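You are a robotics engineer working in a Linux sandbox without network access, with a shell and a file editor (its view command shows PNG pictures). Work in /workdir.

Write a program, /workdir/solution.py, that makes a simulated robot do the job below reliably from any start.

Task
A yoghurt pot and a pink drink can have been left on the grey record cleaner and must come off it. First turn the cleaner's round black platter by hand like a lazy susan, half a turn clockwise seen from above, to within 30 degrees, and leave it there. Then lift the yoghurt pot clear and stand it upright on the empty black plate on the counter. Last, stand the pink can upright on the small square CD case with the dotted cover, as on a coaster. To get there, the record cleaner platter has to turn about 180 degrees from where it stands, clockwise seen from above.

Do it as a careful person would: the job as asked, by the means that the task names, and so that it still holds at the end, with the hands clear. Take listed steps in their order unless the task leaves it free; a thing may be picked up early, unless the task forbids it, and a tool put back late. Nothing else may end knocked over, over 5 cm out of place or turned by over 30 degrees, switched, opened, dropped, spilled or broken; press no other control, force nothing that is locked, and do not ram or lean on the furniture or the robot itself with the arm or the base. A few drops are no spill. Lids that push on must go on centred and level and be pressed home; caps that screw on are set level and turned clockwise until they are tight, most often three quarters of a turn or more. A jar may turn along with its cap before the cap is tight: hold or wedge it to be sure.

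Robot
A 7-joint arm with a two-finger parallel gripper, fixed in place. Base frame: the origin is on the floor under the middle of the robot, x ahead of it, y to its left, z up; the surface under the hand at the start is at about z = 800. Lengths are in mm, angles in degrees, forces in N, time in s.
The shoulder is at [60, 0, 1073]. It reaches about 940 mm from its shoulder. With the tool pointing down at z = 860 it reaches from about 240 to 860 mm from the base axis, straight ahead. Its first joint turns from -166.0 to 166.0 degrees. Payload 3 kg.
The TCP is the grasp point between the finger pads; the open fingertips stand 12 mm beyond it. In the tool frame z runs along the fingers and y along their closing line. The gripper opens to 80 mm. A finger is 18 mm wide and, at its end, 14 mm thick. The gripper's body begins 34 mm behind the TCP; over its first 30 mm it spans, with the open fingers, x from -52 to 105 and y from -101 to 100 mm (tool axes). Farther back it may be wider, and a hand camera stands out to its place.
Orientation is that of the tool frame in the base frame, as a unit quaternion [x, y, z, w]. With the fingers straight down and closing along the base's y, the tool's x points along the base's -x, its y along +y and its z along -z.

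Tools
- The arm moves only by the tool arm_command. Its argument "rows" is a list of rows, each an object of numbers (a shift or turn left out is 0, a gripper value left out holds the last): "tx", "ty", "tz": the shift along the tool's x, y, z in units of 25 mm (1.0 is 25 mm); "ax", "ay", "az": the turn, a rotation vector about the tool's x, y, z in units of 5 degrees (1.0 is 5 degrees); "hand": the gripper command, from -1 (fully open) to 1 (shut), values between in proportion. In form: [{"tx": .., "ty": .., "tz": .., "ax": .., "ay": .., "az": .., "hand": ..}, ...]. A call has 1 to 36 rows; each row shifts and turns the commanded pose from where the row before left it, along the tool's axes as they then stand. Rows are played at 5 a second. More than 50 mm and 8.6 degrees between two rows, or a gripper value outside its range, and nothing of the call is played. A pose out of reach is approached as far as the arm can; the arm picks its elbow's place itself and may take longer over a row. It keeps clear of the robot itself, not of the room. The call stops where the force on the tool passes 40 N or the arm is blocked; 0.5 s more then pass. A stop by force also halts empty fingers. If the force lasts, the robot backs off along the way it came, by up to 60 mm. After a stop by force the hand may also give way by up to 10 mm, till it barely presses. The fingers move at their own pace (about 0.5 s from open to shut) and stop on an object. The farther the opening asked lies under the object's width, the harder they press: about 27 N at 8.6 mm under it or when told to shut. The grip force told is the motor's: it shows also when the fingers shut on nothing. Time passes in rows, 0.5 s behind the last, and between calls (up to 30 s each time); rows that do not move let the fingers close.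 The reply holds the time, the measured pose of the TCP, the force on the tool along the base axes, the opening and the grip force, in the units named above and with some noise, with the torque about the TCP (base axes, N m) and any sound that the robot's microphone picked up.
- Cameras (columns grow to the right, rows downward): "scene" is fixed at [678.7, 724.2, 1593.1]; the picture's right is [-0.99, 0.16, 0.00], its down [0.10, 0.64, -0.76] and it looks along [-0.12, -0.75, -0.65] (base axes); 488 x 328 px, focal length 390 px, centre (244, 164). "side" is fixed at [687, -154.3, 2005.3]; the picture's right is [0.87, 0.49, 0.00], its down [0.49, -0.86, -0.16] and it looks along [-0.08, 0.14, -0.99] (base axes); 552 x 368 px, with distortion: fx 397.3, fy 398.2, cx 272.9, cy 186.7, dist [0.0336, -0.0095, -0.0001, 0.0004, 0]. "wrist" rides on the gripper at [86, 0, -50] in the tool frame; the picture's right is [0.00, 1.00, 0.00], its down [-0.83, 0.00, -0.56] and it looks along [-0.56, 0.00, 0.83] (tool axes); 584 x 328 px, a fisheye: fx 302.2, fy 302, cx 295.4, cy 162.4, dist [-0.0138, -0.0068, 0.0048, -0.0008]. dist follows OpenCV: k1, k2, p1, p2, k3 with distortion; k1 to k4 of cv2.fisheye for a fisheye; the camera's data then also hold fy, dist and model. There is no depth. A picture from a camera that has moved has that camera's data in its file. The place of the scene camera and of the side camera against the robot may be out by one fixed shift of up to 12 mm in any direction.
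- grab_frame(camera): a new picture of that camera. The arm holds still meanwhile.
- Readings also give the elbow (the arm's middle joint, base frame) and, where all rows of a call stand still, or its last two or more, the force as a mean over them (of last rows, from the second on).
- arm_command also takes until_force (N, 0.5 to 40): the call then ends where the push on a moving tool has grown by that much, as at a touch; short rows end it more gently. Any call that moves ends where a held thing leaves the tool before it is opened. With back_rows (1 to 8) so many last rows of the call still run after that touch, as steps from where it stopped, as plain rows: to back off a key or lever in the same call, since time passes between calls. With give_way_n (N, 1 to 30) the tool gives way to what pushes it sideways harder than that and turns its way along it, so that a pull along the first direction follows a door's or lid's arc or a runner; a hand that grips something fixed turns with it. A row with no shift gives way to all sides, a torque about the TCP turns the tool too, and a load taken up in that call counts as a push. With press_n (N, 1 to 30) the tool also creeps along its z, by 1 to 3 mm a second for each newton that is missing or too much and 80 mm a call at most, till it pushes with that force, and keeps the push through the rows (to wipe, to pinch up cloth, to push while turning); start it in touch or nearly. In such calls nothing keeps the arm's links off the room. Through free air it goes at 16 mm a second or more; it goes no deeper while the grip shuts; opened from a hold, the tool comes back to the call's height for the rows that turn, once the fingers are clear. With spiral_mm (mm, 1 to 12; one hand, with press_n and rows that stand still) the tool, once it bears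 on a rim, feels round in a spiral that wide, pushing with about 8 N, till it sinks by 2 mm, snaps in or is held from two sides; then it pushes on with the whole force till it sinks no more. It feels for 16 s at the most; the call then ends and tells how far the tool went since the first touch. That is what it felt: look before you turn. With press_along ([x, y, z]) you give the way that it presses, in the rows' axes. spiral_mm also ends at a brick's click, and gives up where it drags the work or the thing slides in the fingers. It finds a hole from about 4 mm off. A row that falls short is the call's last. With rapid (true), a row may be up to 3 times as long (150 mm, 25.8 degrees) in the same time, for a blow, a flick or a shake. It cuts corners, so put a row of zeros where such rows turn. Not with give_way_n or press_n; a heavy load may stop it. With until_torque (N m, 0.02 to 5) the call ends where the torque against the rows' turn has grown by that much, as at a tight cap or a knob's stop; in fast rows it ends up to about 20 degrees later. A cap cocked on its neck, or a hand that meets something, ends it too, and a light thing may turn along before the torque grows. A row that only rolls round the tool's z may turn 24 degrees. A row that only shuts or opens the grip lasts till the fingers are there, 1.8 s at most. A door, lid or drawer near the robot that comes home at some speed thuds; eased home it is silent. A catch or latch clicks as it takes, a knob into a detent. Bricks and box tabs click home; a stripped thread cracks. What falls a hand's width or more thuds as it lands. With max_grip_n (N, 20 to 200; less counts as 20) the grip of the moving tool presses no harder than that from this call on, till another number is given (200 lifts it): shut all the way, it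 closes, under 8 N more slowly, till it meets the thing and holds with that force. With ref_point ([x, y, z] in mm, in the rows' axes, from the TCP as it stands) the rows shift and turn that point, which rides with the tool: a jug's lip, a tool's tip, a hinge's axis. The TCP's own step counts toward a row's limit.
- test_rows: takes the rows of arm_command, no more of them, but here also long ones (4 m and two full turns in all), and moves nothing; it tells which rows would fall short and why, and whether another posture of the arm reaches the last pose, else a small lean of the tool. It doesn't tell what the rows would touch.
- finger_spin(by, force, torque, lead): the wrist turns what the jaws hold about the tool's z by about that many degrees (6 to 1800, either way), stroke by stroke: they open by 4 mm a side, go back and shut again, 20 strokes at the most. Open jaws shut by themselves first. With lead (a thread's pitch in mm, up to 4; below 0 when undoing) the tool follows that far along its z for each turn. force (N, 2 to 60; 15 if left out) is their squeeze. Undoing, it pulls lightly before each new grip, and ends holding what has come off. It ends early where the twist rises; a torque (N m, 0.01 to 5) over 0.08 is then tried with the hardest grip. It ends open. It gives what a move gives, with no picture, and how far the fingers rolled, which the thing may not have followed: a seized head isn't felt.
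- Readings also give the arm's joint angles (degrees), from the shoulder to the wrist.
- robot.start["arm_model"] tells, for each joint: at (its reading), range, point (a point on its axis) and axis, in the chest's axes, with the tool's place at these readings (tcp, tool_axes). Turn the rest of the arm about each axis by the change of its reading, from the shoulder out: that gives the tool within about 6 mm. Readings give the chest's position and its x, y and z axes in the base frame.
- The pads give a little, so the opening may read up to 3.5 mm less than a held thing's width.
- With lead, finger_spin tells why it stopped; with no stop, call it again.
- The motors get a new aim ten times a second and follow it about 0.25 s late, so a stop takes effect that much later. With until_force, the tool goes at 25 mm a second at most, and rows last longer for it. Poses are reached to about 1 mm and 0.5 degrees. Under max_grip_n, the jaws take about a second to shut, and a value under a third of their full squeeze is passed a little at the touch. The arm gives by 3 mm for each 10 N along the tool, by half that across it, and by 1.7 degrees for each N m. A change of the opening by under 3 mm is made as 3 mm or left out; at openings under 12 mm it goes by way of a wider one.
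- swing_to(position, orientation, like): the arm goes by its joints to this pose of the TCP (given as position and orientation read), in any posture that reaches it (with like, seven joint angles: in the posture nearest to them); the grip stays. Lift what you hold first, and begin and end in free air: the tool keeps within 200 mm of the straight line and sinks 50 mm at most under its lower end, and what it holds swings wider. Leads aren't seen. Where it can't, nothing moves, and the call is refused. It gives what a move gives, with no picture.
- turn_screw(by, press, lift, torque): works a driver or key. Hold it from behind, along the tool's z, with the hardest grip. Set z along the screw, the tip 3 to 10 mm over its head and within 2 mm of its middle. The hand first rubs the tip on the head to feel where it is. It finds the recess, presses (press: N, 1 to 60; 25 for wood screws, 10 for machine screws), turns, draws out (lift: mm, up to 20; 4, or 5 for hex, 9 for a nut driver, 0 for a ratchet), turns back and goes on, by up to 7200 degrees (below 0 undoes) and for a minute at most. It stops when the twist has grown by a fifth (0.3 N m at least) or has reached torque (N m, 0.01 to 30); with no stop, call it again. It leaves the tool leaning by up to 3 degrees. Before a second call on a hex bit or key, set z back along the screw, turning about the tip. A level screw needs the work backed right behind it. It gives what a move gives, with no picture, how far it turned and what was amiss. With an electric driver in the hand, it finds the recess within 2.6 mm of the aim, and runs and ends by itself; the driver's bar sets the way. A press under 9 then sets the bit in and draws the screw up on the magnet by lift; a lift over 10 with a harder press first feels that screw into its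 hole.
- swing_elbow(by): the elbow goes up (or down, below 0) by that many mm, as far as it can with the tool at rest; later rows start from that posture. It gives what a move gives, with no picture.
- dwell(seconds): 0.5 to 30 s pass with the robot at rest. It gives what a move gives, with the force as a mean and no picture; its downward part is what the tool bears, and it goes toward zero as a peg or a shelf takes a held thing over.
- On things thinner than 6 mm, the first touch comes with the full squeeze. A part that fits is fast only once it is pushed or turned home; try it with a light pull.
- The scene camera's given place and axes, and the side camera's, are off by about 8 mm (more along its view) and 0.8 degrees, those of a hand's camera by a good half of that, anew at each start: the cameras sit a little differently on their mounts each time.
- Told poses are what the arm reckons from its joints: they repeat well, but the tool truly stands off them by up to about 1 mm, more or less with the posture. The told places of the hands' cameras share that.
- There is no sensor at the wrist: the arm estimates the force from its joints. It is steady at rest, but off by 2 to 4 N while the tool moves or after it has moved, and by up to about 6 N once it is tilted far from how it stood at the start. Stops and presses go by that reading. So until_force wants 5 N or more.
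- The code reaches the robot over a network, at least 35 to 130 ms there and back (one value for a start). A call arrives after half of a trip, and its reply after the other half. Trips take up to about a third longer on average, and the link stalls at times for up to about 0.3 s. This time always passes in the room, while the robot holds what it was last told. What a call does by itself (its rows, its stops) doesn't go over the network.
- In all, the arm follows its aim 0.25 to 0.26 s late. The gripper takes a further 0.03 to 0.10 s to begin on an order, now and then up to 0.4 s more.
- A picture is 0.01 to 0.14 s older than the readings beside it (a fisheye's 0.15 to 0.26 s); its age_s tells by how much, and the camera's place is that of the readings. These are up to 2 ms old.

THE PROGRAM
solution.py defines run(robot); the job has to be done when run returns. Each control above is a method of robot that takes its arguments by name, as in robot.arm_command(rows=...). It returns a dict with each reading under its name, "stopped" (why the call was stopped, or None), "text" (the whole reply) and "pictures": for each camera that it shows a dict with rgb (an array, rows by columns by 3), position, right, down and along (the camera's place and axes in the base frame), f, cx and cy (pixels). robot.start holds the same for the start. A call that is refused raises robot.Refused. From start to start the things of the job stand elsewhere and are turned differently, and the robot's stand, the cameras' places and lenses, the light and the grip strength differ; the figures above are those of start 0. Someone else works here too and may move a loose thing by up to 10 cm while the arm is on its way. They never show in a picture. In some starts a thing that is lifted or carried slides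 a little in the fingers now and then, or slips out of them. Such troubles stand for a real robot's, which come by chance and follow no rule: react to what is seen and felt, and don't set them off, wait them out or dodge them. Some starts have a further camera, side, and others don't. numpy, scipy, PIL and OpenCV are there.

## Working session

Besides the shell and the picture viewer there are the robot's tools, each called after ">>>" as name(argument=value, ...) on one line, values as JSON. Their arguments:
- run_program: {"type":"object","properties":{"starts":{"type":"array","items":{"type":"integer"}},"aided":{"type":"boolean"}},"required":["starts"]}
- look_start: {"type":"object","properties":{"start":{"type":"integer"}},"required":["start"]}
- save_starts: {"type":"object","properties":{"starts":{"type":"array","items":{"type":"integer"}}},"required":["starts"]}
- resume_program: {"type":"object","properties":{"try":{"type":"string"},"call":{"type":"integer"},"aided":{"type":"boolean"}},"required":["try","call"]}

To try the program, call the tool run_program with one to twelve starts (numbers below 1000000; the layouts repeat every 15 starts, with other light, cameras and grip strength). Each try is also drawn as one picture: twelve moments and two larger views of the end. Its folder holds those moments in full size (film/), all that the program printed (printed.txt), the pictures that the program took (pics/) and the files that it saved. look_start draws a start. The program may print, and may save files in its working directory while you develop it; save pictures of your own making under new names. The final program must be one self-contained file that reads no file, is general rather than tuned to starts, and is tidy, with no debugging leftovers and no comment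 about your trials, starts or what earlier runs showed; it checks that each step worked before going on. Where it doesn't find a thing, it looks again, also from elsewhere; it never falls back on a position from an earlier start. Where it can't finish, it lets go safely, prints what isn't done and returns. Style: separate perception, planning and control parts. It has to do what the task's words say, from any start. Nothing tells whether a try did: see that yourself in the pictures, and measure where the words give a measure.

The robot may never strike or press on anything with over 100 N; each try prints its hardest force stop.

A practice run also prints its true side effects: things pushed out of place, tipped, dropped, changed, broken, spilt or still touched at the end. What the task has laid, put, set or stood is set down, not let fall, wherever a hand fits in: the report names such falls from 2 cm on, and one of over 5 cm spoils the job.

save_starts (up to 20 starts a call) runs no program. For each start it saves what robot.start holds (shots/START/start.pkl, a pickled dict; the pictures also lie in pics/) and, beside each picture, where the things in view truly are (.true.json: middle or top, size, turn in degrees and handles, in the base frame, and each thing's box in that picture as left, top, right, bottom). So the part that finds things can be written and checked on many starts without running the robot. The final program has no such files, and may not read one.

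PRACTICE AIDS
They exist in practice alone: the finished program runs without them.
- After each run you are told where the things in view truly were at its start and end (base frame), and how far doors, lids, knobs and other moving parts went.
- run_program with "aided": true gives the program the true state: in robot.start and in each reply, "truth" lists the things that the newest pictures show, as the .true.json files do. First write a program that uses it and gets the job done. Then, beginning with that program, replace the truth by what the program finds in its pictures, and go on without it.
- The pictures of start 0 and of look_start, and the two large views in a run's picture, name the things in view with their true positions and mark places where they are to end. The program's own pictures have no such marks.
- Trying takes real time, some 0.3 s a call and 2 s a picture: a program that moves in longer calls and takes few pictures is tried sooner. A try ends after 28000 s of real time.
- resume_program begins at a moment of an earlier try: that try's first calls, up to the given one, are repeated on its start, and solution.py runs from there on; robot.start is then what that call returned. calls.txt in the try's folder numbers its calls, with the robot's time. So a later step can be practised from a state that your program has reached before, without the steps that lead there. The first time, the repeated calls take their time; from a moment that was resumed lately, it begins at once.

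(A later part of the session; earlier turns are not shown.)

```bash
cd /workdir && sed -n 1,520p dev/p2_perc.py
```

```text
# ----------------------------------------------------------------------------------------------
# Perception
#
# A picture is rectified onto the level plane in which a feature lies, and a model of the feature
# is slid over it. Pixels are three logarithms: brightness, red over green and blue over green.
# Their differences hardly depend on shade, exposure or colour cast.
# ----------------------------------------------------------------------------------------------

class View:
    """A picture with its camera. hidden lists convex bodies (points) that block the sight."""

    def __init__(self, picture, hidden=()):
        self.rgb = np.asarray(picture["rgb"], np.float32)
        self.told_origin = np.array(picture["position"], float)
        self.told_axes = np.column_stack([picture[key] for key in ("right", "down", "along")])
        self.focal = np.array([picture["f"], picture.get("fy", picture["f"])])
        self.centre = np.array([picture["cx"], picture["cy"]]) - 0.5
        self.fisheye = picture.get("model") == "fisheye"
        self.dist = np.array(picture.get("dist", np.zeros(5)), float)
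        self.hidden = list(hidden)
        self.remount(np.zeros(6))

    def remount(self, error):
        """Allow for the camera's error on its mount: a shift and a turn, in its own axes."""
        self.origin = self.told_origin + self.told_axes @ error[:3]
        self.axes = self.told_axes @ Rotation.from_rotvec(error[3:], degrees=True).as_matrix()
        self.clear = np.zeros(self.rgb.shape[:2], np.float32)
        self.clear[3:-3, 3:-3] = 1.0
        for body in self.hidden:
            self.blank_out(body)
        return self

    def blank_out(self, body):
        """Have the part of the picture that a convex body fills ignored."""
        pixels = self.project(body)
        pixels = np.round(pixels[pixels[:, 0] > -9000]).astype(np.int32)
        if len(pixels):
            hull = cv2.convexHull(pixels)
            cv2.fillConvexPoly(self.clear, hull, 0.0)
            cv2.polylines(self.clear, [hull], True, 0.0, 9)

    def project(self, points):
        """Pixels of points; far outside the picture for those that the lens can't show."""
        x, y, z = np.moveaxis((points - self.origin) @ self.axes, -1, 0)
        k = self.dist
        aside = np.hypot(x, y) + 1e-9
        angle = np.arctan2(aside, z)
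        if self.fisheye:
            gain = angle * np.polyval([k[3], k[2], k[1], k[0], 1.0], angle ** 2) / aside
            u, v = x * gain, y * gain
        else:
            x, y = x / np.maximum(z, aside / 2), y / np.maximum(z, aside / 2)
            square = x * x + y * y
            gain = np.polyval([k[4], k[1], k[0], 1.0], square)
            u = x * gain + 2 * k[2] * x * y + k[3] * (square + 2 * x * x)
            v = y * gain + 2 * k[3] * x * y + k[2] * (square + 2 * y * y)
        shown = angle < (1.5 if self.fisheye else 1.0)
        return np.where(shown[..., None], np.stack([u, v], -1) * self.focal + self.centre, -9999.0)

    def cast(self, points, z):
        """Where the sight lines through points meet the level z."""
        rays = points - self.origin
        return self.origin + rays * ((z - self.origin[2]) / rays[..., 2:])

    def aim(self, z):
        """The point at level z in the middle of the picture."""
        return self.cast(self.origin + self.axes[:, 2], z)

    def pixel_size(self, point):
        return np.linalg.norm(point - self.origin, axis=-1) / self.focal[0]

    def layers_at(self, grid, blur):
        """The pixel values at a grid of points, and as a fourth layer 1 where they are in sight."""
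        logs = np.log(cv2.GaussianBlur(self.rgb, (0, 0), blur) + 12.0)
        red, green, blue = np.moveaxis(logs, -1, 0)
        layers = np.dstack([logs.mean(axis=-1), red - green, blue - green, self.clear])
        return cv2.remap(layers, self.project(grid).astype(np.float32), None, cv2.INTER_LINEAR)


class Plane:
    """A view rectified onto a square of a level plane."""

    def __init__(self, view, middle, half, cell):
        ticks = np.arange(-half, half + cell, cell)
        self.cell, self.corner = cell, middle[:2] - half
        self.nadir, self.camera_height = view.origin[:2], view.origin[2] - middle[2]
        grid = np.stack(np.meshgrid(ticks, ticks, [0.0]), axis=-1)[:, :, 0] + middle
        self.layers = view.layers_at(grid, max(0.5, 0.4 * cell / view.pixel_size(middle)))

    def sample(self, places, probes):
        """Pixel values at the probes of a model put at each place (x, y, yaw), and if in sight."""
        spot = ((places[:, :2] - self.corner) / self.cell).astype(np.float32)
        turn = np.exp(1j * np.radians(places[:, 2:])).astype(np.complex64)
        offsets = turn * ((probes[:, 0] + 1j * probes[:, 1]) / self.cell).astype(np.complex64)
        values = cv2.remap(self.layers, spot[:, :1] + offsets.real, spot[:, 1:] + offsets.imag,
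                           cv2.INTER_LINEAR)
        return values[..., :3], values[..., 3] > 0.99


@dataclass(frozen=True)
class Outline:
    """A model that is an edge; evidence rates the steps in pixel values across it, outward."""
    points: np.ndarray
    normals: np.ndarray
    evidence: object
    least_seen: float = 0.4
    widest_gap: float = 12.0

    @classmethod
    def circle(cls, radius, evidence, count=60, **options):
        normals = toward(np.arange(count) * 360.0 / count)[:, :2]
        return cls(normals * radius, normals, evidence, **options)

    @property
    def size(self):
        return np.linalg.norm(self.points, axis=1).max() + self.widest_gap

    def score(self, plane, places, gap):
        gap = min(gap, self.widest_gap)
        inner, inner_seen = plane.sample(places, self.points - self.normals * gap)
        outer, outer_seen = plane.sample(places, self.points + self.normals * gap)
        seen = inner_seen & outer_seen
        votes = np.tanh(self.evidence(*np.moveaxis(outer - inner, -1, 0))) * seen
        return votes.sum(axis=1) / np.maximum(seen.sum(axis=1), self.least_seen * len(self.points))


@dataclass(frozen=True)
class Pattern:
    """A model that is a set of coloured spots; it scores by correlation."""
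    points: np.ndarray
    values: np.ndarray
    least_seen: float = 0.5

    @classmethod
    def of(cls, spots):
        return cls(np.array([point for point, _ in spots], float),
                   np.array([value for _, value in spots], np.float32))

    @property
    def size(self):
        return np.linalg.norm(self.points, axis=1).max()

    def score(self, plane, places, gap):
        found, seen = plane.sample(places, self.points)
        weight = np.array([0.6, 1.0, 1.0], np.float32)
        wanted, seen = self.values * weight, seen.astype(np.float32)
        found = found * weight * seen[..., None]
        count = seen.sum(axis=1) + 1e-6
        found_sum, wanted_sum = np.einsum("npc->nc", found), seen @ wanted
        joint = np.einsum("npc,pc->n", found, wanted) - (found_sum * wanted_sum).sum(1) / count
        found_spread = np.einsum("npc,npc->n", found, found) - (found_sum ** 2).sum(1) / count
        wanted_spread = seen @ (wanted ** 2).sum(1) - (wanted_sum ** 2).sum(1) / count
        noise = 0.001 * len(wanted)
        correlation = joint / np.sqrt((found_spread + noise) * (wanted_spread + noise))
        return correlation * np.minimum(1.0, count / (self.least_seen * len(wanted)))


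def pinkness(step):
    """Votes on whether a step in pixel values leads from bare metal to the can's pink."""
    _, red, blue = np.moveaxis(step, -1, 0)
    return np.tanh((red - 0.03 - 1.2 * abs(blue - 0.07)) / 0.1)


class CanTop:
    """A model of the can's top: a metal lid, and a pink shoulder where the lid doesn't hide it."""
    LID, RIM, SHOULDER, DEPTH = 23.5, 27.5, 31.0, 9.0
    SPOKES = toward(np.arange(0.0, 360.0, 7.5))[:, :2]
    size = 55.0

    def score(self, plane, places, gap):
        shrink = plane.camera_height / (plane.camera_height + self.DEPTH)
        drift = (plane.nadir - places[:, :2]) * (1.0 - shrink)
        ring = self.SPOKES * self.SHOULDER * shrink
        lid, lid_seen = plane.sample(places, self.SPOKES * self.LID)
        shoulder, seen = plane.sample(places + np.pad(drift, ((0, 0), (0, 1))), ring)
        seen &= lid_seen & (np.linalg.norm(drift[:, None] + ring, axis=-1) > self.RIM + 1.0)
        votes = pinkness(shoulder - lid) * seen
        return votes.sum(axis=1) / np.maximum(seen.sum(axis=1), 0.45 * len(self.SPOKES))


class CanSide:
    """A model of the lying can, its top toward x: a pink shoulder, a pink band and a metal foot."""
    ACROSS = np.arange(-16.0, 17.0, 4.0)
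    size = 65.0

    def score(self, plane, places, gap):
        (foot, foot_seen), *bands = [
            plane.sample(places, np.c_[np.full(len(self.ACROSS), along), self.ACROSS])
            for along in (-50.0, -41.0, 46.0, 51.0)]
        votes = [(pinkness(band - foot) * (seen & foot_seen)).mean(axis=1) for band, seen in bands]
        return np.average(votes, axis=0, weights=(2, 1, 1))


def best_places(model, plane, places, gap, count=1):
    """The best places for a model, well apart from each other."""
    scores = np.concatenate([model.score(plane, places[first:first + 8000], gap)
                             for first in range(0, len(places), 8000)])
    best = []
    for _ in range(count):
        best.append(places[np.argmax(scores)])
        scores[np.hypot(*(places - best[-1])[:, :2].T) < model.size / 2] = -np.inf
    return best


def grid_about(place, half, step, yaws=(0.0,)):
    ticks = np.arange(-(half // step), half // step + 1) * step
    return np.stack(np.meshgrid(ticks, ticks, yaws), axis=-1).reshape(-1, 3) + place


def refine(view, model, place, level, step, yaw_step):
    """The best position, yaw and score of a model close to a place that is good to one step."""
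    middle = at_height(place, level)
    pixel = view.pixel_size(middle)
    plane = Plane(view, middle, model.size + 4 * step, max(0.4, pixel * 0.7))
    while step > 0.3:
        step, yaw_step = step / 2, yaw_step / 2
        places = grid_about(place, 2.5 * step, step, np.unique(np.arange(-2, 3) * yaw_step))
        place, = best_places(model, plane, places, max(step, 1.3 * pixel))
    score = float(model.score(plane, place[None], max(2.0, 2.2 * pixel))[0])
    return at_height(place, level), place[2], score


def fits(view, model, near, within, step, yaw_step=0.0):
    """Slide, and with a yaw_step turn, a model about near and at its level, coarse to fine.

    Returns the best few places, each as its position, its yaw and a score of at most 1.
    """
    plane = Plane(view, near, within + model.size, step / 2)
    yaws = np.arange(0.0, 360.0, yaw_step) if yaw_step else (0.0,)
    places = grid_about(at_height(near, 0), within, step, yaws)
    return [refine(view, model, place, near[2], step, yaw_step)
            for place in best_places(model, plane, places, step, 3 if within > model.size else 1)]


def fit(*arguments):
    return max(fits(*arguments), key=lambda found: found[2])


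PLATTER_RIM = Outline.circle(        # black against grey
    PLATTER_RADIUS, lambda light, red, blue: np.minimum(light / 0.22, 3 - abs(red - blue) / 0.1))
PLATE_RIM = Outline.circle(          # black against wood
    PLATE_RADIUS, lambda light, red, blue: (red - blue) / 0.25 + np.clip(light, -0.1, 0.3))
LID_RING = Outline.circle(           # the white middle of the pot's lid against its purple border
    30.4, lambda light, red, blue: np.min([blue / 0.2, red / 0.08, -light / 0.25], axis=0), 48,
    widest_gap=2.4)
HELD_RIM = Outline.circle(           # the held can's metal rim against its shoulder and the pads
    27.3, lambda light, red, blue: np.maximum(red / 0.2, -light / 0.4), 90, widest_gap=0.6)


def cover_pattern():
    """The CD case's cover: rows of red, yellow and white dots under a pale title, on orange."""
    colours = {".": (0, 0, 0), "r": (-0.11, 0.06, 0.25), "y": (0.13, -0.23, -0.19),
               "w": (0.34, -0.31, 0.14), "title": (0.12, -0.1, 0.05)}
    spots = [((x, 43), colours["title"]) for x in (-44, -29, 0, 22, 44)]
    spots += [((x, y), colours["."]) for x in (-46, -15, 15, 46) for y in (27, -56)]
    spots += [((x, y), colours["."]) for x in (-61, 61) for y in (12, -15, -42)]
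    for y, row in zip((12, -6, -24, -42), ("rryry", "r.ywr", ".rrr.", "yywrr")):
        for x, dot in zip((-46, -23, 0, 23, 46), row):
            spots += [((x + dx, y + dy), colours[dot]) for dx, dy in ((0, 5), (-5, -3), (5, -3))]
    return Pattern.of(spots)


def deck_pattern():
    """The cleaner's top about the platter: two coloured buttons, a display and a white disc."""
    grey, wood = (0, 0, 0), (0, 0.3, -0.35)
    spots = [((-170, -160), (0.1, -0.3, 0.4)), ((-170, -240), (0, 0.5, 0))] * 2
    spots += [((-124, y), (-0.9, 0, 0.1)) for y in (-185, -215, -245)]
    spots += [((-88, -248), (0.7, 0, -0.05))]
    spots += [((x, y), grey) for x in (-185, -100, 0, 100, 150) for y in (-150, 150) if x or y < 0]
    spots += [((-150, y), grey) for y in (-250, -215, -180, -100, 100)]
    spots += [((x, y), grey) for x in (-95, -30, 50, 140) for y in (-195, -175)]
    spots += [((x, -330), wood) for x in (-150, 0, 120)]
    return Pattern.of(spots)


COVER, DECK = cover_pattern(), deck_pattern()


def silhouette(view, top, profile, evidence, axes=np.eye(3), **options):
    """The outline that a round thing shows on the level plane through top.

    The profile lists radii, each with its depth under top along the thing's own z.
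    """
    circle = toward(np.arange(0.0, 360.0, 4.0))
    body = top + np.vstack([circle * radius - UP * depth for radius, depth in profile]) @ axes.T
    flat = (view.cast(body, top[2]) - top)[:, :2].astype(np.float32)
    hull = cv2.convexHull(flat)[:, 0] @ [1, 1j]
    hull = np.append(hull, hull[0])
    way = np.r_[0.0, np.cumsum(np.abs(np.diff(hull)))]
    points = np.interp(np.linspace(0, way[-1], 120, endpoint=False), way, hull)
    normals = -1j * (np.roll(points, -1) - np.roll(points, 1))
    normals /= np.abs(normals)
    return Outline(np.c_[points.real, points.imag], np.c_[normals.real, normals.imag], evidence,
                   **options)


@dataclass(frozen=True)
class Sighting:
    """Where a thing was seen. A belief of 1 or more means that it is the thing."""
    position: np.ndarray
    belief: float
    yaw: float = 0.0


def sight_pot(view, near, within):
    """The foot of the pot, if it stands upright on near's level."""
    top, _, ring = fit(view, LID_RING, near + UP * POT.height, within, 2.4)
    return Sighting(top - UP * POT.height, ring / 0.6)


CAN_PROFILE = np.array([(CanTop.RIM, 0.5), (CAN.radius, 14), (CAN.radius, 106), (24.0, 115)])


def sight_can(view, near, within):
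    """The foot of the can, if it stands upright on near's level."""
    sightings = []
    for top, _, pink in fits(view, CanTop(), near + UP * CAN.height, within, 2.5):
        outline = silhouette(view, top, CAN_PROFILE[:3],
                             lambda light, red, blue: np.hypot(light / 0.6, red / 0.25),
                             widest_gap=2.0)
        top, _, edge = fit(view, outline, top, 7.5, 1.5)
        sightings.append(Sighting(top - UP * CAN.height, pink * edge / 0.37))
    return max(sightings, key=lambda sighting: sighting.belief)


def sight_lying_can(view, near, within):
    """The point under the can's middle, if it lies on near's level; the yaw is toward its top."""
    sightings = []
    for ridge, yaw, pink in fits(view, CanSide(), near + UP * 63.0, within, 4.0, 10.0):
        middle = at_height(ridge, near[2] + CAN.radius)
        for step in (8.0, 3.0):
            outline = silhouette(view, middle, CAN_PROFILE - [0, CAN.height / 2],
                                 lambda light, red, blue: np.linalg.norm(
                                     [light / 0.8, red / 0.25, blue / 0.25], axis=0),
                                 laid(yaw), widest_gap=4.0)
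            middle, turn, edge = refine(view, outline, at_height(middle, 0), middle[2], step, step)
            yaw += turn
        sightings.append(Sighting(at_height(middle, near[2]), pink * edge / 0.37, yaw))
    return max(sightings, key=lambda sighting: sighting.belief)


def can_depth(view, pads):
    """How far the top of the held can stands over the middle of the pads; None if it isn't seen."""
    places, rated = grid_about(at_height(pads, 0), 2.0, 0.25), []
    for depth in np.arange(3.0, 28.0, 0.75):
        plane = Plane(view, pads + UP * depth, HELD_RIM.size + 4.0, 0.25)
        rated.append((HELD_RIM.score(plane, places, 1.0).max(), depth))
    score, depth = max(rated)
    return depth if score > 0.6 else None


def sight_plate(view, near, within):
    """The middle of the plate's well."""
    rim, _, score = fit(view, PLATE_RIM, at_height(near, PLATE_RIM_Z), within, 8.0)
    return Sighting(at_height(rim, PLATE_WELL_Z), score / 0.6)


def sight_case(view, near, within):
    """The middle of the CD case's cover."""
    middle, yaw, score = fit(view, COVER, at_height(near, CASE_Z), within, 6.0, 10.0)
    return Sighting(middle, score / 0.72, yaw)


def sight_cleaner(view, near, within):
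    """The middle of the platter's top, with the yaw of the housing."""
    pivot, _, _ = fit(view, PLATTER_RIM, at_height(near, PLATTER_Z), within, 8.0)
    outline = silhouette(view, pivot, ((PLATTER_RADIUS, 0), (PLATTER_RADIUS, 18)),
                         PLATTER_RIM.evidence)
    pivot, _, rim = fit(view, outline, pivot, 20.0, 4.0)
    plane = Plane(view, at_height(pivot, DECK_Z + 3), DECK.size + 5, 3.0)
    deck = DECK.score(plane, grid_about(at_height(pivot, 0), 0, 1, range(360)), 0.0)
    return Sighting(pivot, min(rim / 0.45, deck.max() / 0.6), float(deck.argmax()))


def sight_mark(view, pivot):
    """The pale mark on the platter's black side; the yaw is its bearing from the platter's middle."""
    outward = toward(np.arange(360.0))
    rim = pivot + outward * PLATTER_RADIUS
    # Three bands round the platter: the edge of its top, its side, and the deck at its foot.
    bands = [[rim - outward * inward for inward in (4, 8, 12)],
             [rim - UP * depth for depth in (8, 11, 14)],
             [rim + outward * aside - UP * 22 for aside in (5, 9, 13)]]
    layers = view.layers_at(np.vstack(bands), 0.6).reshape(3, 3, 360, 4).mean(axis=1)
    light, seen = layers[..., 0], layers[1, :, 3] > 0.99

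    def beside(values, offsets):
        return np.mean([np.roll(values, offset, axis=-1) for offset in offsets], axis=0)

    flanks = np.maximum(beside(light, (4, 5, 6)), beside(light, (-4, -5, -6)))
    top, side, deck = beside(light, (-1, 0, 1)) - flanks
    contrast = side - np.maximum(np.maximum(top, deck), 0) - np.maximum(flanks[1] - flanks[0] - 0.2, 0)
    to_camera = view.origin - rim
    facing = (to_camera * outward).sum(axis=1) / np.linalg.norm(to_camera, axis=1)
    contrast *= (facing / view.pixel_size(rim) > 0.2) & (beside(seen, range(-6, 7)) == 1)
    best = int(np.argmax(contrast))
    return Sighting(rim[best], contrast[best] / 0.35, float(best))


SIGHT_ITEM = {POT: sight_pot, CAN: sight_can}
SIGHT_GOAL = {POT: sight_plate, CAN: sight_case}


def best_sighting(sight, views, *where):
    """The most believable sighting in these views, or None."""
    sightings = [sight(view, *where) for view in views]
    return max((s for s in sightings if s.belief >= 1), key=lambda s: s.belief, default=None)


def match_views(views):
    """Features that two views share: the views' indices and the sight lines in camera axes."""
    level, cell, found = COUNTER_Z + 30.0, 1.3, []
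    detector = cv2.SIFT_create(1500, contrastThreshold=0.015, enable_precise_upscale=True)
    for view in views:
        plane = Plane(view, view.aim(level), 520.0, cell)
        grey = np.clip(255 * (np.exp(plane.layers[..., 0]) / 267) ** 0.7, 0, 255).astype(np.uint8)
        mask = cv2.erode((plane.layers[..., 3] > 0.99).astype(np.uint8), np.ones((9, 9)))
        keys, descriptors = detector.detectAndCompute(grey, mask)
        points = [at_height(plane.corner + np.array(key.pt) * cell, level) for key in keys]
        rays = (np.reshape(points, (-1, 3)) - view.origin) @ view.axes
        found.append((rays / np.linalg.norm(rays, axis=1, keepdims=True), descriptors))
    matches = []
    for i, j in itertools.combinations(range(len(views)), 2):
        (rays_i, marks_i), (rays_j, marks_j) = found[i], found[j]
        apart = np.linalg.norm(views[i].origin - views[j].origin)
        if apart > 40 and min(len(rays_i), len(rays_j)) > 2:
            matches += [(i, j, *rays_i[best.queryIdx], *rays_j[best.trainIdx])
                        for best, second in cv2.BFMatcher().knnMatch(marks_i, marks_j, k=2)
                        if best.distance < 0.75 * second.distance]
    return np.reshape(matches, (-1, 8))


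def mount_error(views):
    """The hand camera's error on its mount: the one that makes matching sight lines meet.

    Returns it with the number of matches that agree.
    """
    matches = match_views(views)
    first, second = matches[:, :2].T.astype(int)
    told_origins = np.array([view.told_origin for view in views])
    told_axes = np.array([view.told_axes for view in views])

    def meetings(error):
        origins = told_origins + told_axes @ error[:3]
        axes = told_axes @ Rotation.from_rotvec(error[3:], degrees=True).as_matrix()
        a = np.einsum("nij,nj->ni", axes[first], matches[:, 2:5])
        b = np.einsum("nij,nj->ni", axes[second], matches[:, 5:8])
        across, base = np.cross(a, b), origins[second] - origins[first]
        sine = np.linalg.norm(across, axis=1) + 1e-9
        far_a = (np.cross(base, b) * across).sum(axis=1) / sine ** 2
        far_b = (np.cross(base, a) * across).sum(axis=1) / sine ** 2
        miss = (base * across).sum(axis=1) / sine / np.hypot(far_a, far_b) * views[0].focal[0]
        return miss, origins[first, 2] + a[:, 2] * far_a, sine

    error = np.zeros(6)
    miss, height, sine = meetings(error)
    sound = (abs(miss) < 15) & (abs(height - DECK_Z) < 170) & (sine > 0.08)
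    likely = np.array([20.0, 20.0, 20.0, 2.0, 2.0, 2.0])
    for tolerance in (4.0, 1.0, 0.4):
        error = least_squares(lambda e: np.r_[meetings(e)[0][sound], e / likely], error,
                              loss="cauchy", f_scale=tolerance).x
    return error, int((abs(meetings(error)[0][sound]) < 1.0).sum())


class Platter:
    """Keeps count of the platter's clockwise turn. Riders are given as offsets from its middle."""

    def __init__(self, mark, riders):
        self.turned = 0.0
        self.first_mark = mark      # the bearing of its mark before any turn; None if not seen
        self.seats = riders         # where the riders would stand with the turn undone

    def is_upset(self, offsets):
        """Whether one of these items is not where the counted turn has carried it."""
        return any(span(yaw_matrix(self.turned) @ offset - self.seats[item]) > 12
                   for item, offset in offsets.items() if item in self.seats)

    def slips(self, riders, turned):
        """How far each rider is off its seat at this turn: in or out, and in degrees clockwise."""
        pairs = [(self.seats[item], offset) for item, offset in riders.items() if item in self.seats]
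        return [(abs(span(seat) - span(offset)), wrap(bearing(seat) - bearing(offset) - turned))
                for seat, offset in pairs if min(span(seat), span(offset)) > 20]

    def turn_by_riders(self, riders):
        """The turn as told by the rider that has best kept its distance from the middle."""
        _, slip = min(self.slips(riders, self.turned), default=(0.0, 0.0))
        return self.turned + slip

    def correct(self, mark, riders):
        """Correct the count by the mark's bearing or, where that is None, by the riders."""
        if mark is None:
            self.turned = self.turn_by_riders(riders)
        else:
            # The mark doesn't tell which way round it has come; a pushed rider drags it along.
            turned = self.first_mark - mark
            push = max((slip for _, slip in self.slips(riders, turned)), key=abs, default=0.0)
            self.turned = wrap(turned, self.turned + 100.0 * np.sign(push) * (abs(push) > 6))
        self.seats = {item: yaw_matrix(self.turned) @ offset for item, offset in riders.items()}


class Scene:
    """Where the things were last seen."""

    def __init__(self):
        self.cleaner = None
        self.feet = {}          # where each item stands
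        self.goals = {}         # where each item is to stand

    def obstacles(self, but=()):
        fixed = [Prism(UP * COUNTER_Z, 2000.0)] + (self.cleaner.obstacles() if self.cleaner else [])
        return fixed + [standing(item, foot) for item, foot in self.feet.items() if item not in but]

    def level_at(self, point):
        """The height at which an item would stand at this point."""
        tops = [self.cleaner.platter(), self.cleaner.housing()]
        tops += [Prism(goal, 70.0) for goal in self.goals.values()]
        return max((top.top[2] for top in tops if top.covers(point)), default=COUNTER_Z)

    def offset(self, item):
        """Where an item stands from the platter's middle."""
        return self.feet[item] - self.cleaner.pivot
```

```bash
cd /workdir && sed -n 520,560p dev/p2_perc.py && cat dev/p3_plan.py dev/p4_ctrl.py
```

```text
        return self.feet[item] - self.cleaner.pivot

    def riders(self):
        """The items on the platter, with their offsets."""
        return {item: self.offset(item) for item, foot in self.feet.items()
                if self.cleaner.platter().covers(foot)}

    def miss(self, item):
        """How far an item stands from the middle of its goal."""
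        return span(self.feet[item] - self.goals[item])

    def note_cleaner(self, views, near, within, unless_within=0.0):
        """Update the cleaner's place from these views; tells whether they show it."""
        found = best_sighting(sight_cleaner, views, near, within)
        if found and span(found.position - near) >= unless_within:
            self.cleaner = Cleaner(found.position, found.yaw)
        return bool(found)

    def note_goal(self, item, views, near, within):
        """Update the place of an item's goal from these views; tells whether they show it."""
        found = best_sighting(SIGHT_GOAL[item], views, near, within)
        if found:
            self.goals[item] = found.position
        return bool(found)

    def note_item(self, item, view, near, within):
        """Update an item's place from a view; tells whether it shows the item standing."""
        levels = dict.fromkeys((near[2], PLATTER_Z, DECK_Z, COUNTER_Z + 5.0))
        for level, window in [(near[2], 15.0)] + [(level, within) for level in levels]:
            if level > view.origin[2] - item.height - 40.0:
                continue
            found = best_sighting(SIGHT_ITEM[item], [view], at_height(near, level), window)
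            if found and abs(self.level_at(found.position) - level) <= 10:
                self.feet[item] = at_height(found.position, self.level_at(found.position))
                return True
        return False


# ----------------------------------------------------------------------------------------------
# Planning
# ----------------------------------------------------------------------------------------------

CONTACT_RADIUS = 124.0      # where the shut fingertips bear on the platter
STROKE_STEP = 5.0
HEADROOM = CAN.height + 20.0    # the hand goes straight down this far to the platter, and up again
CEILING = 1320.0            # the TCP's greatest height on its ways


@dataclass(frozen=True)
class Stroke:
    """The poses of one drag of the platter, with the fingertips just on it."""
    poses: list
    turn: float             # clockwise


def contact_pose(reach, cleaner, angle, style):
    """The fingertips on the platter, angle clockwise from the point nearest to the robot."""
    follow, twist, lean_out, lean_back = style
    ahead = reach.bearing(cleaner.pivot)
    outward = ahead + 180.0 - angle
    heading = ahead + 180.0 - follow * angle + twist
    pose = Pose(np.zeros(3), heading, toward(ahead) * lean_out + toward(heading) * lean_back)
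    tips = pose.to_base([[x, y, FINGERTIP] for x in (-9, 9) for y in (-12, 12)])
    touching = at_height(tips.mean(axis=0), tips[:, 2].min())
    return pose.shifted(cleaner.pivot + toward(outward) * CONTACT_RADIUS - touching)


def plan_stroke(reach, scene, turn, margin):
    """The best stroke toward a clockwise turn that clears all by margin, or None."""
    cleaner, riding = scene.cleaner, scene.riders()
    riders = [standing(item, scene.feet[item]) for item in riding]
    sense = 1.0 if turn > 0 else -1.0
    angles = sense * np.arange(-100.0, 101.0, 10.0)
    steps_wanted = int(np.ceil(abs(turn) / 10.0))
    fingers = np.vstack(finger_points(0.0))
    hand = np.vstack([HAND_BODY[HAND_BODY[:, 2] > -130], fingers])
    found = []
    for style in itertools.product((1.0, 0.7), (-20, 0, 20), (0, 10, 18), (0, 12)):
        poses = [contact_pose(reach, cleaner, angle, style) for angle in angles]
        points = np.array([pose.to_base(hand) for pose in poses])
        body = points[:, :-len(fingers)]
        fixed = clearance(body, scene.obstacles(but=riding))
        fixed[[reach.spare(pose) < 15 for pose in poses]] = -np.inf
        ends = [reach.spare(pose.shifted(UP * HEADROOM)) > 3 for pose in poses]
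        for first in np.flatnonzero(ends):
            gap, last, gap_so_far = 0.0, first, np.inf
            for index in range(first, min(len(angles), first + steps_wanted + 1)):
                undo = yaw_matrix(angles[index] - angles[first])
                among_riders = (points[index] - cleaner.pivot) @ undo.T + cleaner.pivot
                here = min(fixed[index], clearance(among_riders, riders) if riders else np.inf)
                if here < margin:
                    break
                gap_so_far = min(gap_so_far, here)
                if ends[index]:
                    gap, last = gap_so_far, index
            if last > first:
                extent = min(10.0 * (last - first), abs(turn))
                merit = extent + 2 * min(gap, 30.0) - 0.1 * np.abs(style[1:]).sum()
                found.append((merit, style, angles[first], extent))
    if not found:
        return None
    _, style, begin, extent = max(found)
    path = begin + sense * extent * np.r_[0.0, eased(int(extent / STROKE_STEP) + 5)]
    return Stroke([contact_pose(reach, cleaner, angle, style) for angle in path], sense * extent)


def eased(count):
    """Shares of a way for count steps that begin and end slowly."""
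    ramp = np.arange(count) + 0.5
    pace = np.minimum(np.minimum(ramp, ramp[::-1]), 3.0)
    return np.cumsum(pace) / pace.sum()


def viewpoint(reach, target, roll, tip, distance):
    """A pose whose camera looks at target from that distance, drawn in as far as reach demands."""
    pose = reach.tipped(target, roll, tip)
    return reach.drawn_in(pose.shifted(-pose.axes @ (CAMERA_AT + CAMERA_ALONG * distance)), 25.0)


def rim_viewpoint(reach, cleaner, angle):
    """A pose whose camera sees the platter's side from an angle to the cleaner's x."""
    outward = toward(cleaner.yaw + angle)
    camera = cleaner.pivot + outward * 300.0 + UP * 220.0
    if angle < 125:     # far out to the left, where only a hand that leans outward gets
        pose = reach.tipped(camera, -158.0, 32.0)
    else:
        pose = Pose(camera, bearing(outward), outward * -4.0)
    return reach.drawn_in(pose.shifted(-pose.axes @ CAMERA_AT), 15.0)


@dataclass(frozen=True)
class Hold:
    """How an upright item sits in the hand."""
    item: Item
    tip: float

    def pose(self, reach, foot, roll):
        """The hand's pose with the item's foot at foot."""
        pose = reach.tipped(foot + UP * (self.item.height - self.item.hold_depth), roll, self.tip)
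        return pose.shifted(-pose.axes[:, 2] * PAD)

    def foot(self, pose):
        return pose.to_base([0, 0, PAD]) - UP * (self.item.height - self.item.hold_depth)


ROLLS = np.arange(-195.0, 106.0, 15.0)
APPROACH = 55.0             # the last part of the way to an item, along the fingers


def rate_station(reach, pose, obstacles):
    """How good a pose is for taking or leaving an item; -inf where it is unsafe or too far."""
    spare = reach.spare(pose)
    if spare < 8:
        return -np.inf
    hand = pose.to_base(np.vstack([HAND_BODY, *finger_points(OPEN_WIDTH)]))
    way = np.vstack([hand - pose.axes[:, 2] * back for back in (0, APPROACH / 2, APPROACH)])
    gap = clearance(way, obstacles)
    return 2 * min(gap, 22.0) + 0.5 * min(spare, 40.0) if gap > 3 else -np.inf


def plan_set_down(reach, hold, goal, obstacles, roll_now):
    """The best (merit, pose) for standing the held item on goal, or as near as reach allows."""
    inward = -toward(reach.bearing(goal))
    for short in (0.0, 5.0, 10.0, 16.0, 22.0, 28.0):
        poses = [hold.pose(reach, goal + inward * short, roll) for roll in ROLLS]
        merits = [rate_station(reach, pose, obstacles) - 0.05 * abs(roll - roll_now) - 2 * short
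                  for pose, roll in zip(poses, ROLLS)]
        if np.isfinite(max(merits)):
            return max(merits), poses[int(np.argmax(merits))]
    return -np.inf, None


def plan_grasp(reach, item, foot, goal, obstacles):
    """The best (Hold, roll) that takes the item at foot and can bring it to goal, or None."""
    found = []
    for rank, tip in enumerate(item.tips):
        hold = Hold(item, tip)
        natural_roll = -180.0 if tip > 0 else 0.0
        onward, _ = plan_set_down(reach, hold, goal, obstacles, natural_roll)
        for roll in ROLLS:
            merit = rate_station(reach, hold.pose(reach, foot, roll), obstacles) + onward
            if np.isfinite(merit):
                found.append((merit - 3 * rank - 0.1 * abs(roll - natural_roll), hold, roll))
    return max(found, key=lambda entry: entry[0])[1:] if found else None


def plan_travel(reach, start, end, obstacles, hold, margin=25.0):
    """Waypoints up, across and down to end, or to the nearest clear pose over it; or None.

    Things on the counter that aren't known are taken to be as tall as the cleaner's housing.
    """
    obstacles = obstacles + [Prism(UP * DECK_Z, 2000.0)]
    hand = np.vstack([HAND_BODY, *finger_points(OPEN_WIDTH)])

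    def clear(poses):
        points = [pose.to_base(hand) for pose in poses]
        points += [item_points(hold.item, hold.foot(pose)) for pose in poses if hold]
        return clearance(np.vstack(points), obstacles) >= margin

    def raised(pose, z):
        return pose.with_height(max(z, pose.position[2]))

    heights = np.arange(min(start.position[2], end.position[2]), CEILING, 12.0)
    end = next((raised(end, z) for z in heights if clear([reach.drawn_in(raised(end, z))])), None)
    for z in heights if end else ():
        first, last = raised(start, z), raised(end, z)
        if clear(reach.between(first, last, np.linspace(0, 1, 25))):
            return first, last, end
    return None


# ----------------------------------------------------------------------------------------------
# Control
# ----------------------------------------------------------------------------------------------

class Setback(Exception):
    """A step did not go as planned."""


class Arm:
    """Moves the hand along poses and keeps the newest readings."""
    ROWS_PER_CALL = 36

    def __init__(self, robot):
        self.robot = robot
        self.reading = robot.start
        shoulder = np.add(robot.start["chest position"], robot.start["arm_model"]["point"][1])
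        self.reach = Reach(shoulder)
        self.opening = OPEN_WIDTH       # what the fingers were last asked for

    @property
    def pose(self):
        return Pose.from_reading(self.reading["position"], self.reading["orientation"])

    @property
    def roll(self):
        return self.reach.polar(self.pose)[3]

    @property
    def width(self):
        return self.reading["grip_width"]

    @property
    def holding(self):
        """Whether something keeps the fingers apart."""
        return self.width > self.opening + 0.8 and self.reading["grip_force"] > 3

    def call(self, control, **arguments):
        try:
            self.reading = control(**arguments)
        except self.robot.Refused as refusal:
            raise Setback(f"the robot refused ({refusal})") from refusal
        return self.reading["stopped"]

    def rows(self, poses):
        rows, last = [], self.pose
        for pose in poses:
            shift = (pose.position - last.position) @ last.axes / 25.0
            turn = Rotation.from_matrix(last.axes.T @ pose.axes).as_rotvec(degrees=True) / 5.0
            values = [*shift.tolist(), *turn.tolist(), 1.0 - 2.0 * self.opening / OPEN_WIDTH]
            rows.append(dict(zip(("tx", "ty", "tz", "ax", "ay", "az", "hand"), values)))
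            last = pose
        return rows

    def play(self, poses, **options):
        """Run through the poses, one a row; returns why the arm stopped early, or None."""
        rows = self.rows(poses)
        for first in range(0, len(rows), self.ROWS_PER_CALL):
            last = min(first + self.ROWS_PER_CALL, len(rows))
            stopped = self.call(self.robot.arm_command, rows=rows[first:last], **options)
            if stopped:
                return stopped
            if np.linalg.norm(self.pose.position - poses[last - 1].position) > 15:
                return "it fell short"
        return None

    def path(self, start, end, step, turn):
        """Poses from start to end, at most step and turn apart."""
        probes = self.reach.between(start, end, np.linspace(0, 1, 9))
        rate = max(max(np.linalg.norm(b.position - a.position) / step,
                       np.degrees(Rotation.from_matrix(a.axes.T @ b.axes).magnitude()) / turn)
                   for a, b in zip(probes, probes[1:]))
        if rate < 0.005:
            return probes[-1:]
        return self.reach.between(start, end, eased(int(np.ceil(rate * 8)) + 3))

    def move(self, *waypoints, step=42.0, turn=7.5, precision=3.0):
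        """Go through free air by way of these poses, and come to rest."""
        for _ in range(2):
            poses = []
            for first, last in zip((self.pose,) + waypoints, waypoints):
                poses += self.path(first, last, step, turn)
            end = poses[-1]
            stopped = self.play(poses + [end])
            if stopped:
                raise Setback(f"the arm was stopped ({stopped})")
            if np.linalg.norm(self.pose.position - end.position) < precision:
                return
            waypoints = (end,)

    def feel(self, end, step=2.0, force=6.0):
        """Creep straight toward a pose; tells whether the hand touched something on the way."""
        start = self.pose.position
        count = max(1, int(np.ceil(np.linalg.norm(end.position - start) / step)))
        way = [replace(end, position=start + (end.position - start) * share)
               for share in np.arange(1, count + 1) / count]
        stopped = self.play(way, until_force=force)
        if stopped and "as much as was asked" not in stopped:
            raise Setback(f"the arm was stopped ({stopped})")
        return bool(stopped)

    def touch_down(self, end, expected_z):
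        """Sink toward a pose till something bears; a touch well above expected_z is tried twice."""
        touched_at = np.inf
        while self.feel(end):
            z = self.pose.position[2]
            if z < expected_z + 2.0 or z > touched_at - 1.0:
                return True
            touched_at = z
        return False

    def set_fingers(self, opening, most=20.0):
        self.opening = opening
        self.call(self.robot.arm_command, rows=self.rows([self.pose] * 4), max_grip_n=most)

    def open(self):
        if self.opening < OPEN_WIDTH:
            self.set_fingers(OPEN_WIDTH)

    def shut(self):
        if self.opening > 0:
            self.set_fingers(0.0)

    def grasp(self, item):
        """Close on an item no harder than needed; tells whether the fingers have it."""
        enough, most = item.squeeze
        for under in (3.5, 6.5, 9.5):
            self.set_fingers(item.hold_width - under, most)
            if self.reading["grip_force"] >= enough:
                break
        return self.holding and abs(self.width - item.hold_width) < 4.5

    def right_elbow(self):
        """Bring the elbow back over the arm where it has swung far out to one side."""
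        left = toward(self.reach.bearing(self.pose.position) + 90.0)
        if abs((self.reading["elbow"] - self.reach.shoulder) @ left) > 130:
            with suppress(Setback):
                self.call(self.robot.swing_elbow, by=200.0)


class Eyes:
    """Takes pictures, and allows for the hand camera's error on its mount."""

    def __init__(self, robot, arm):
        self.robot, self.arm = robot, arm
        self.mount_error = np.zeros(6)
        self.fixed_cameras = [name for name in robot.start["pictures"] if name != "wrist"]

    def hand_view(self, picture, hold=None):
        pose = self.arm.pose
        hidden = [pose.to_base(finger) for finger in finger_points(self.arm.width)]
        if hold:
            hidden.append(item_points(hold.item, hold.foot(pose)))
        return View(picture, hidden).remount(self.mount_error)

    def at_start(self):
        pictures = self.robot.start["pictures"]
        return [self.hand_view(pictures["wrist"])] + [View(pictures[c]) for c in self.fixed_cameras]

    def picture(self, camera):
        return self.robot.grab_frame(camera=camera)["pictures"][camera]

    def look(self, hold=None):
        return self.hand_view(self.picture("wrist"), hold)

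    def from_afar(self):
        """New views of the fixed cameras, one by one; they place things only roughly."""
        return (View(self.picture(camera)) for camera in self.fixed_cameras)

    def held_can_depth(self):
        view = View(self.picture("wrist")).remount(self.mount_error)
        return can_depth(view, self.arm.pose.to_base([0, 0, PAD]))

    def calibrate(self, views):
        """Find the mount's error from these views and correct them; tells whether that worked."""
        error, agreeing = mount_error(views)
        if agreeing < 60:
            return False
        self.mount_error = error
        for view in views:
            view.remount(error)
        return True
```

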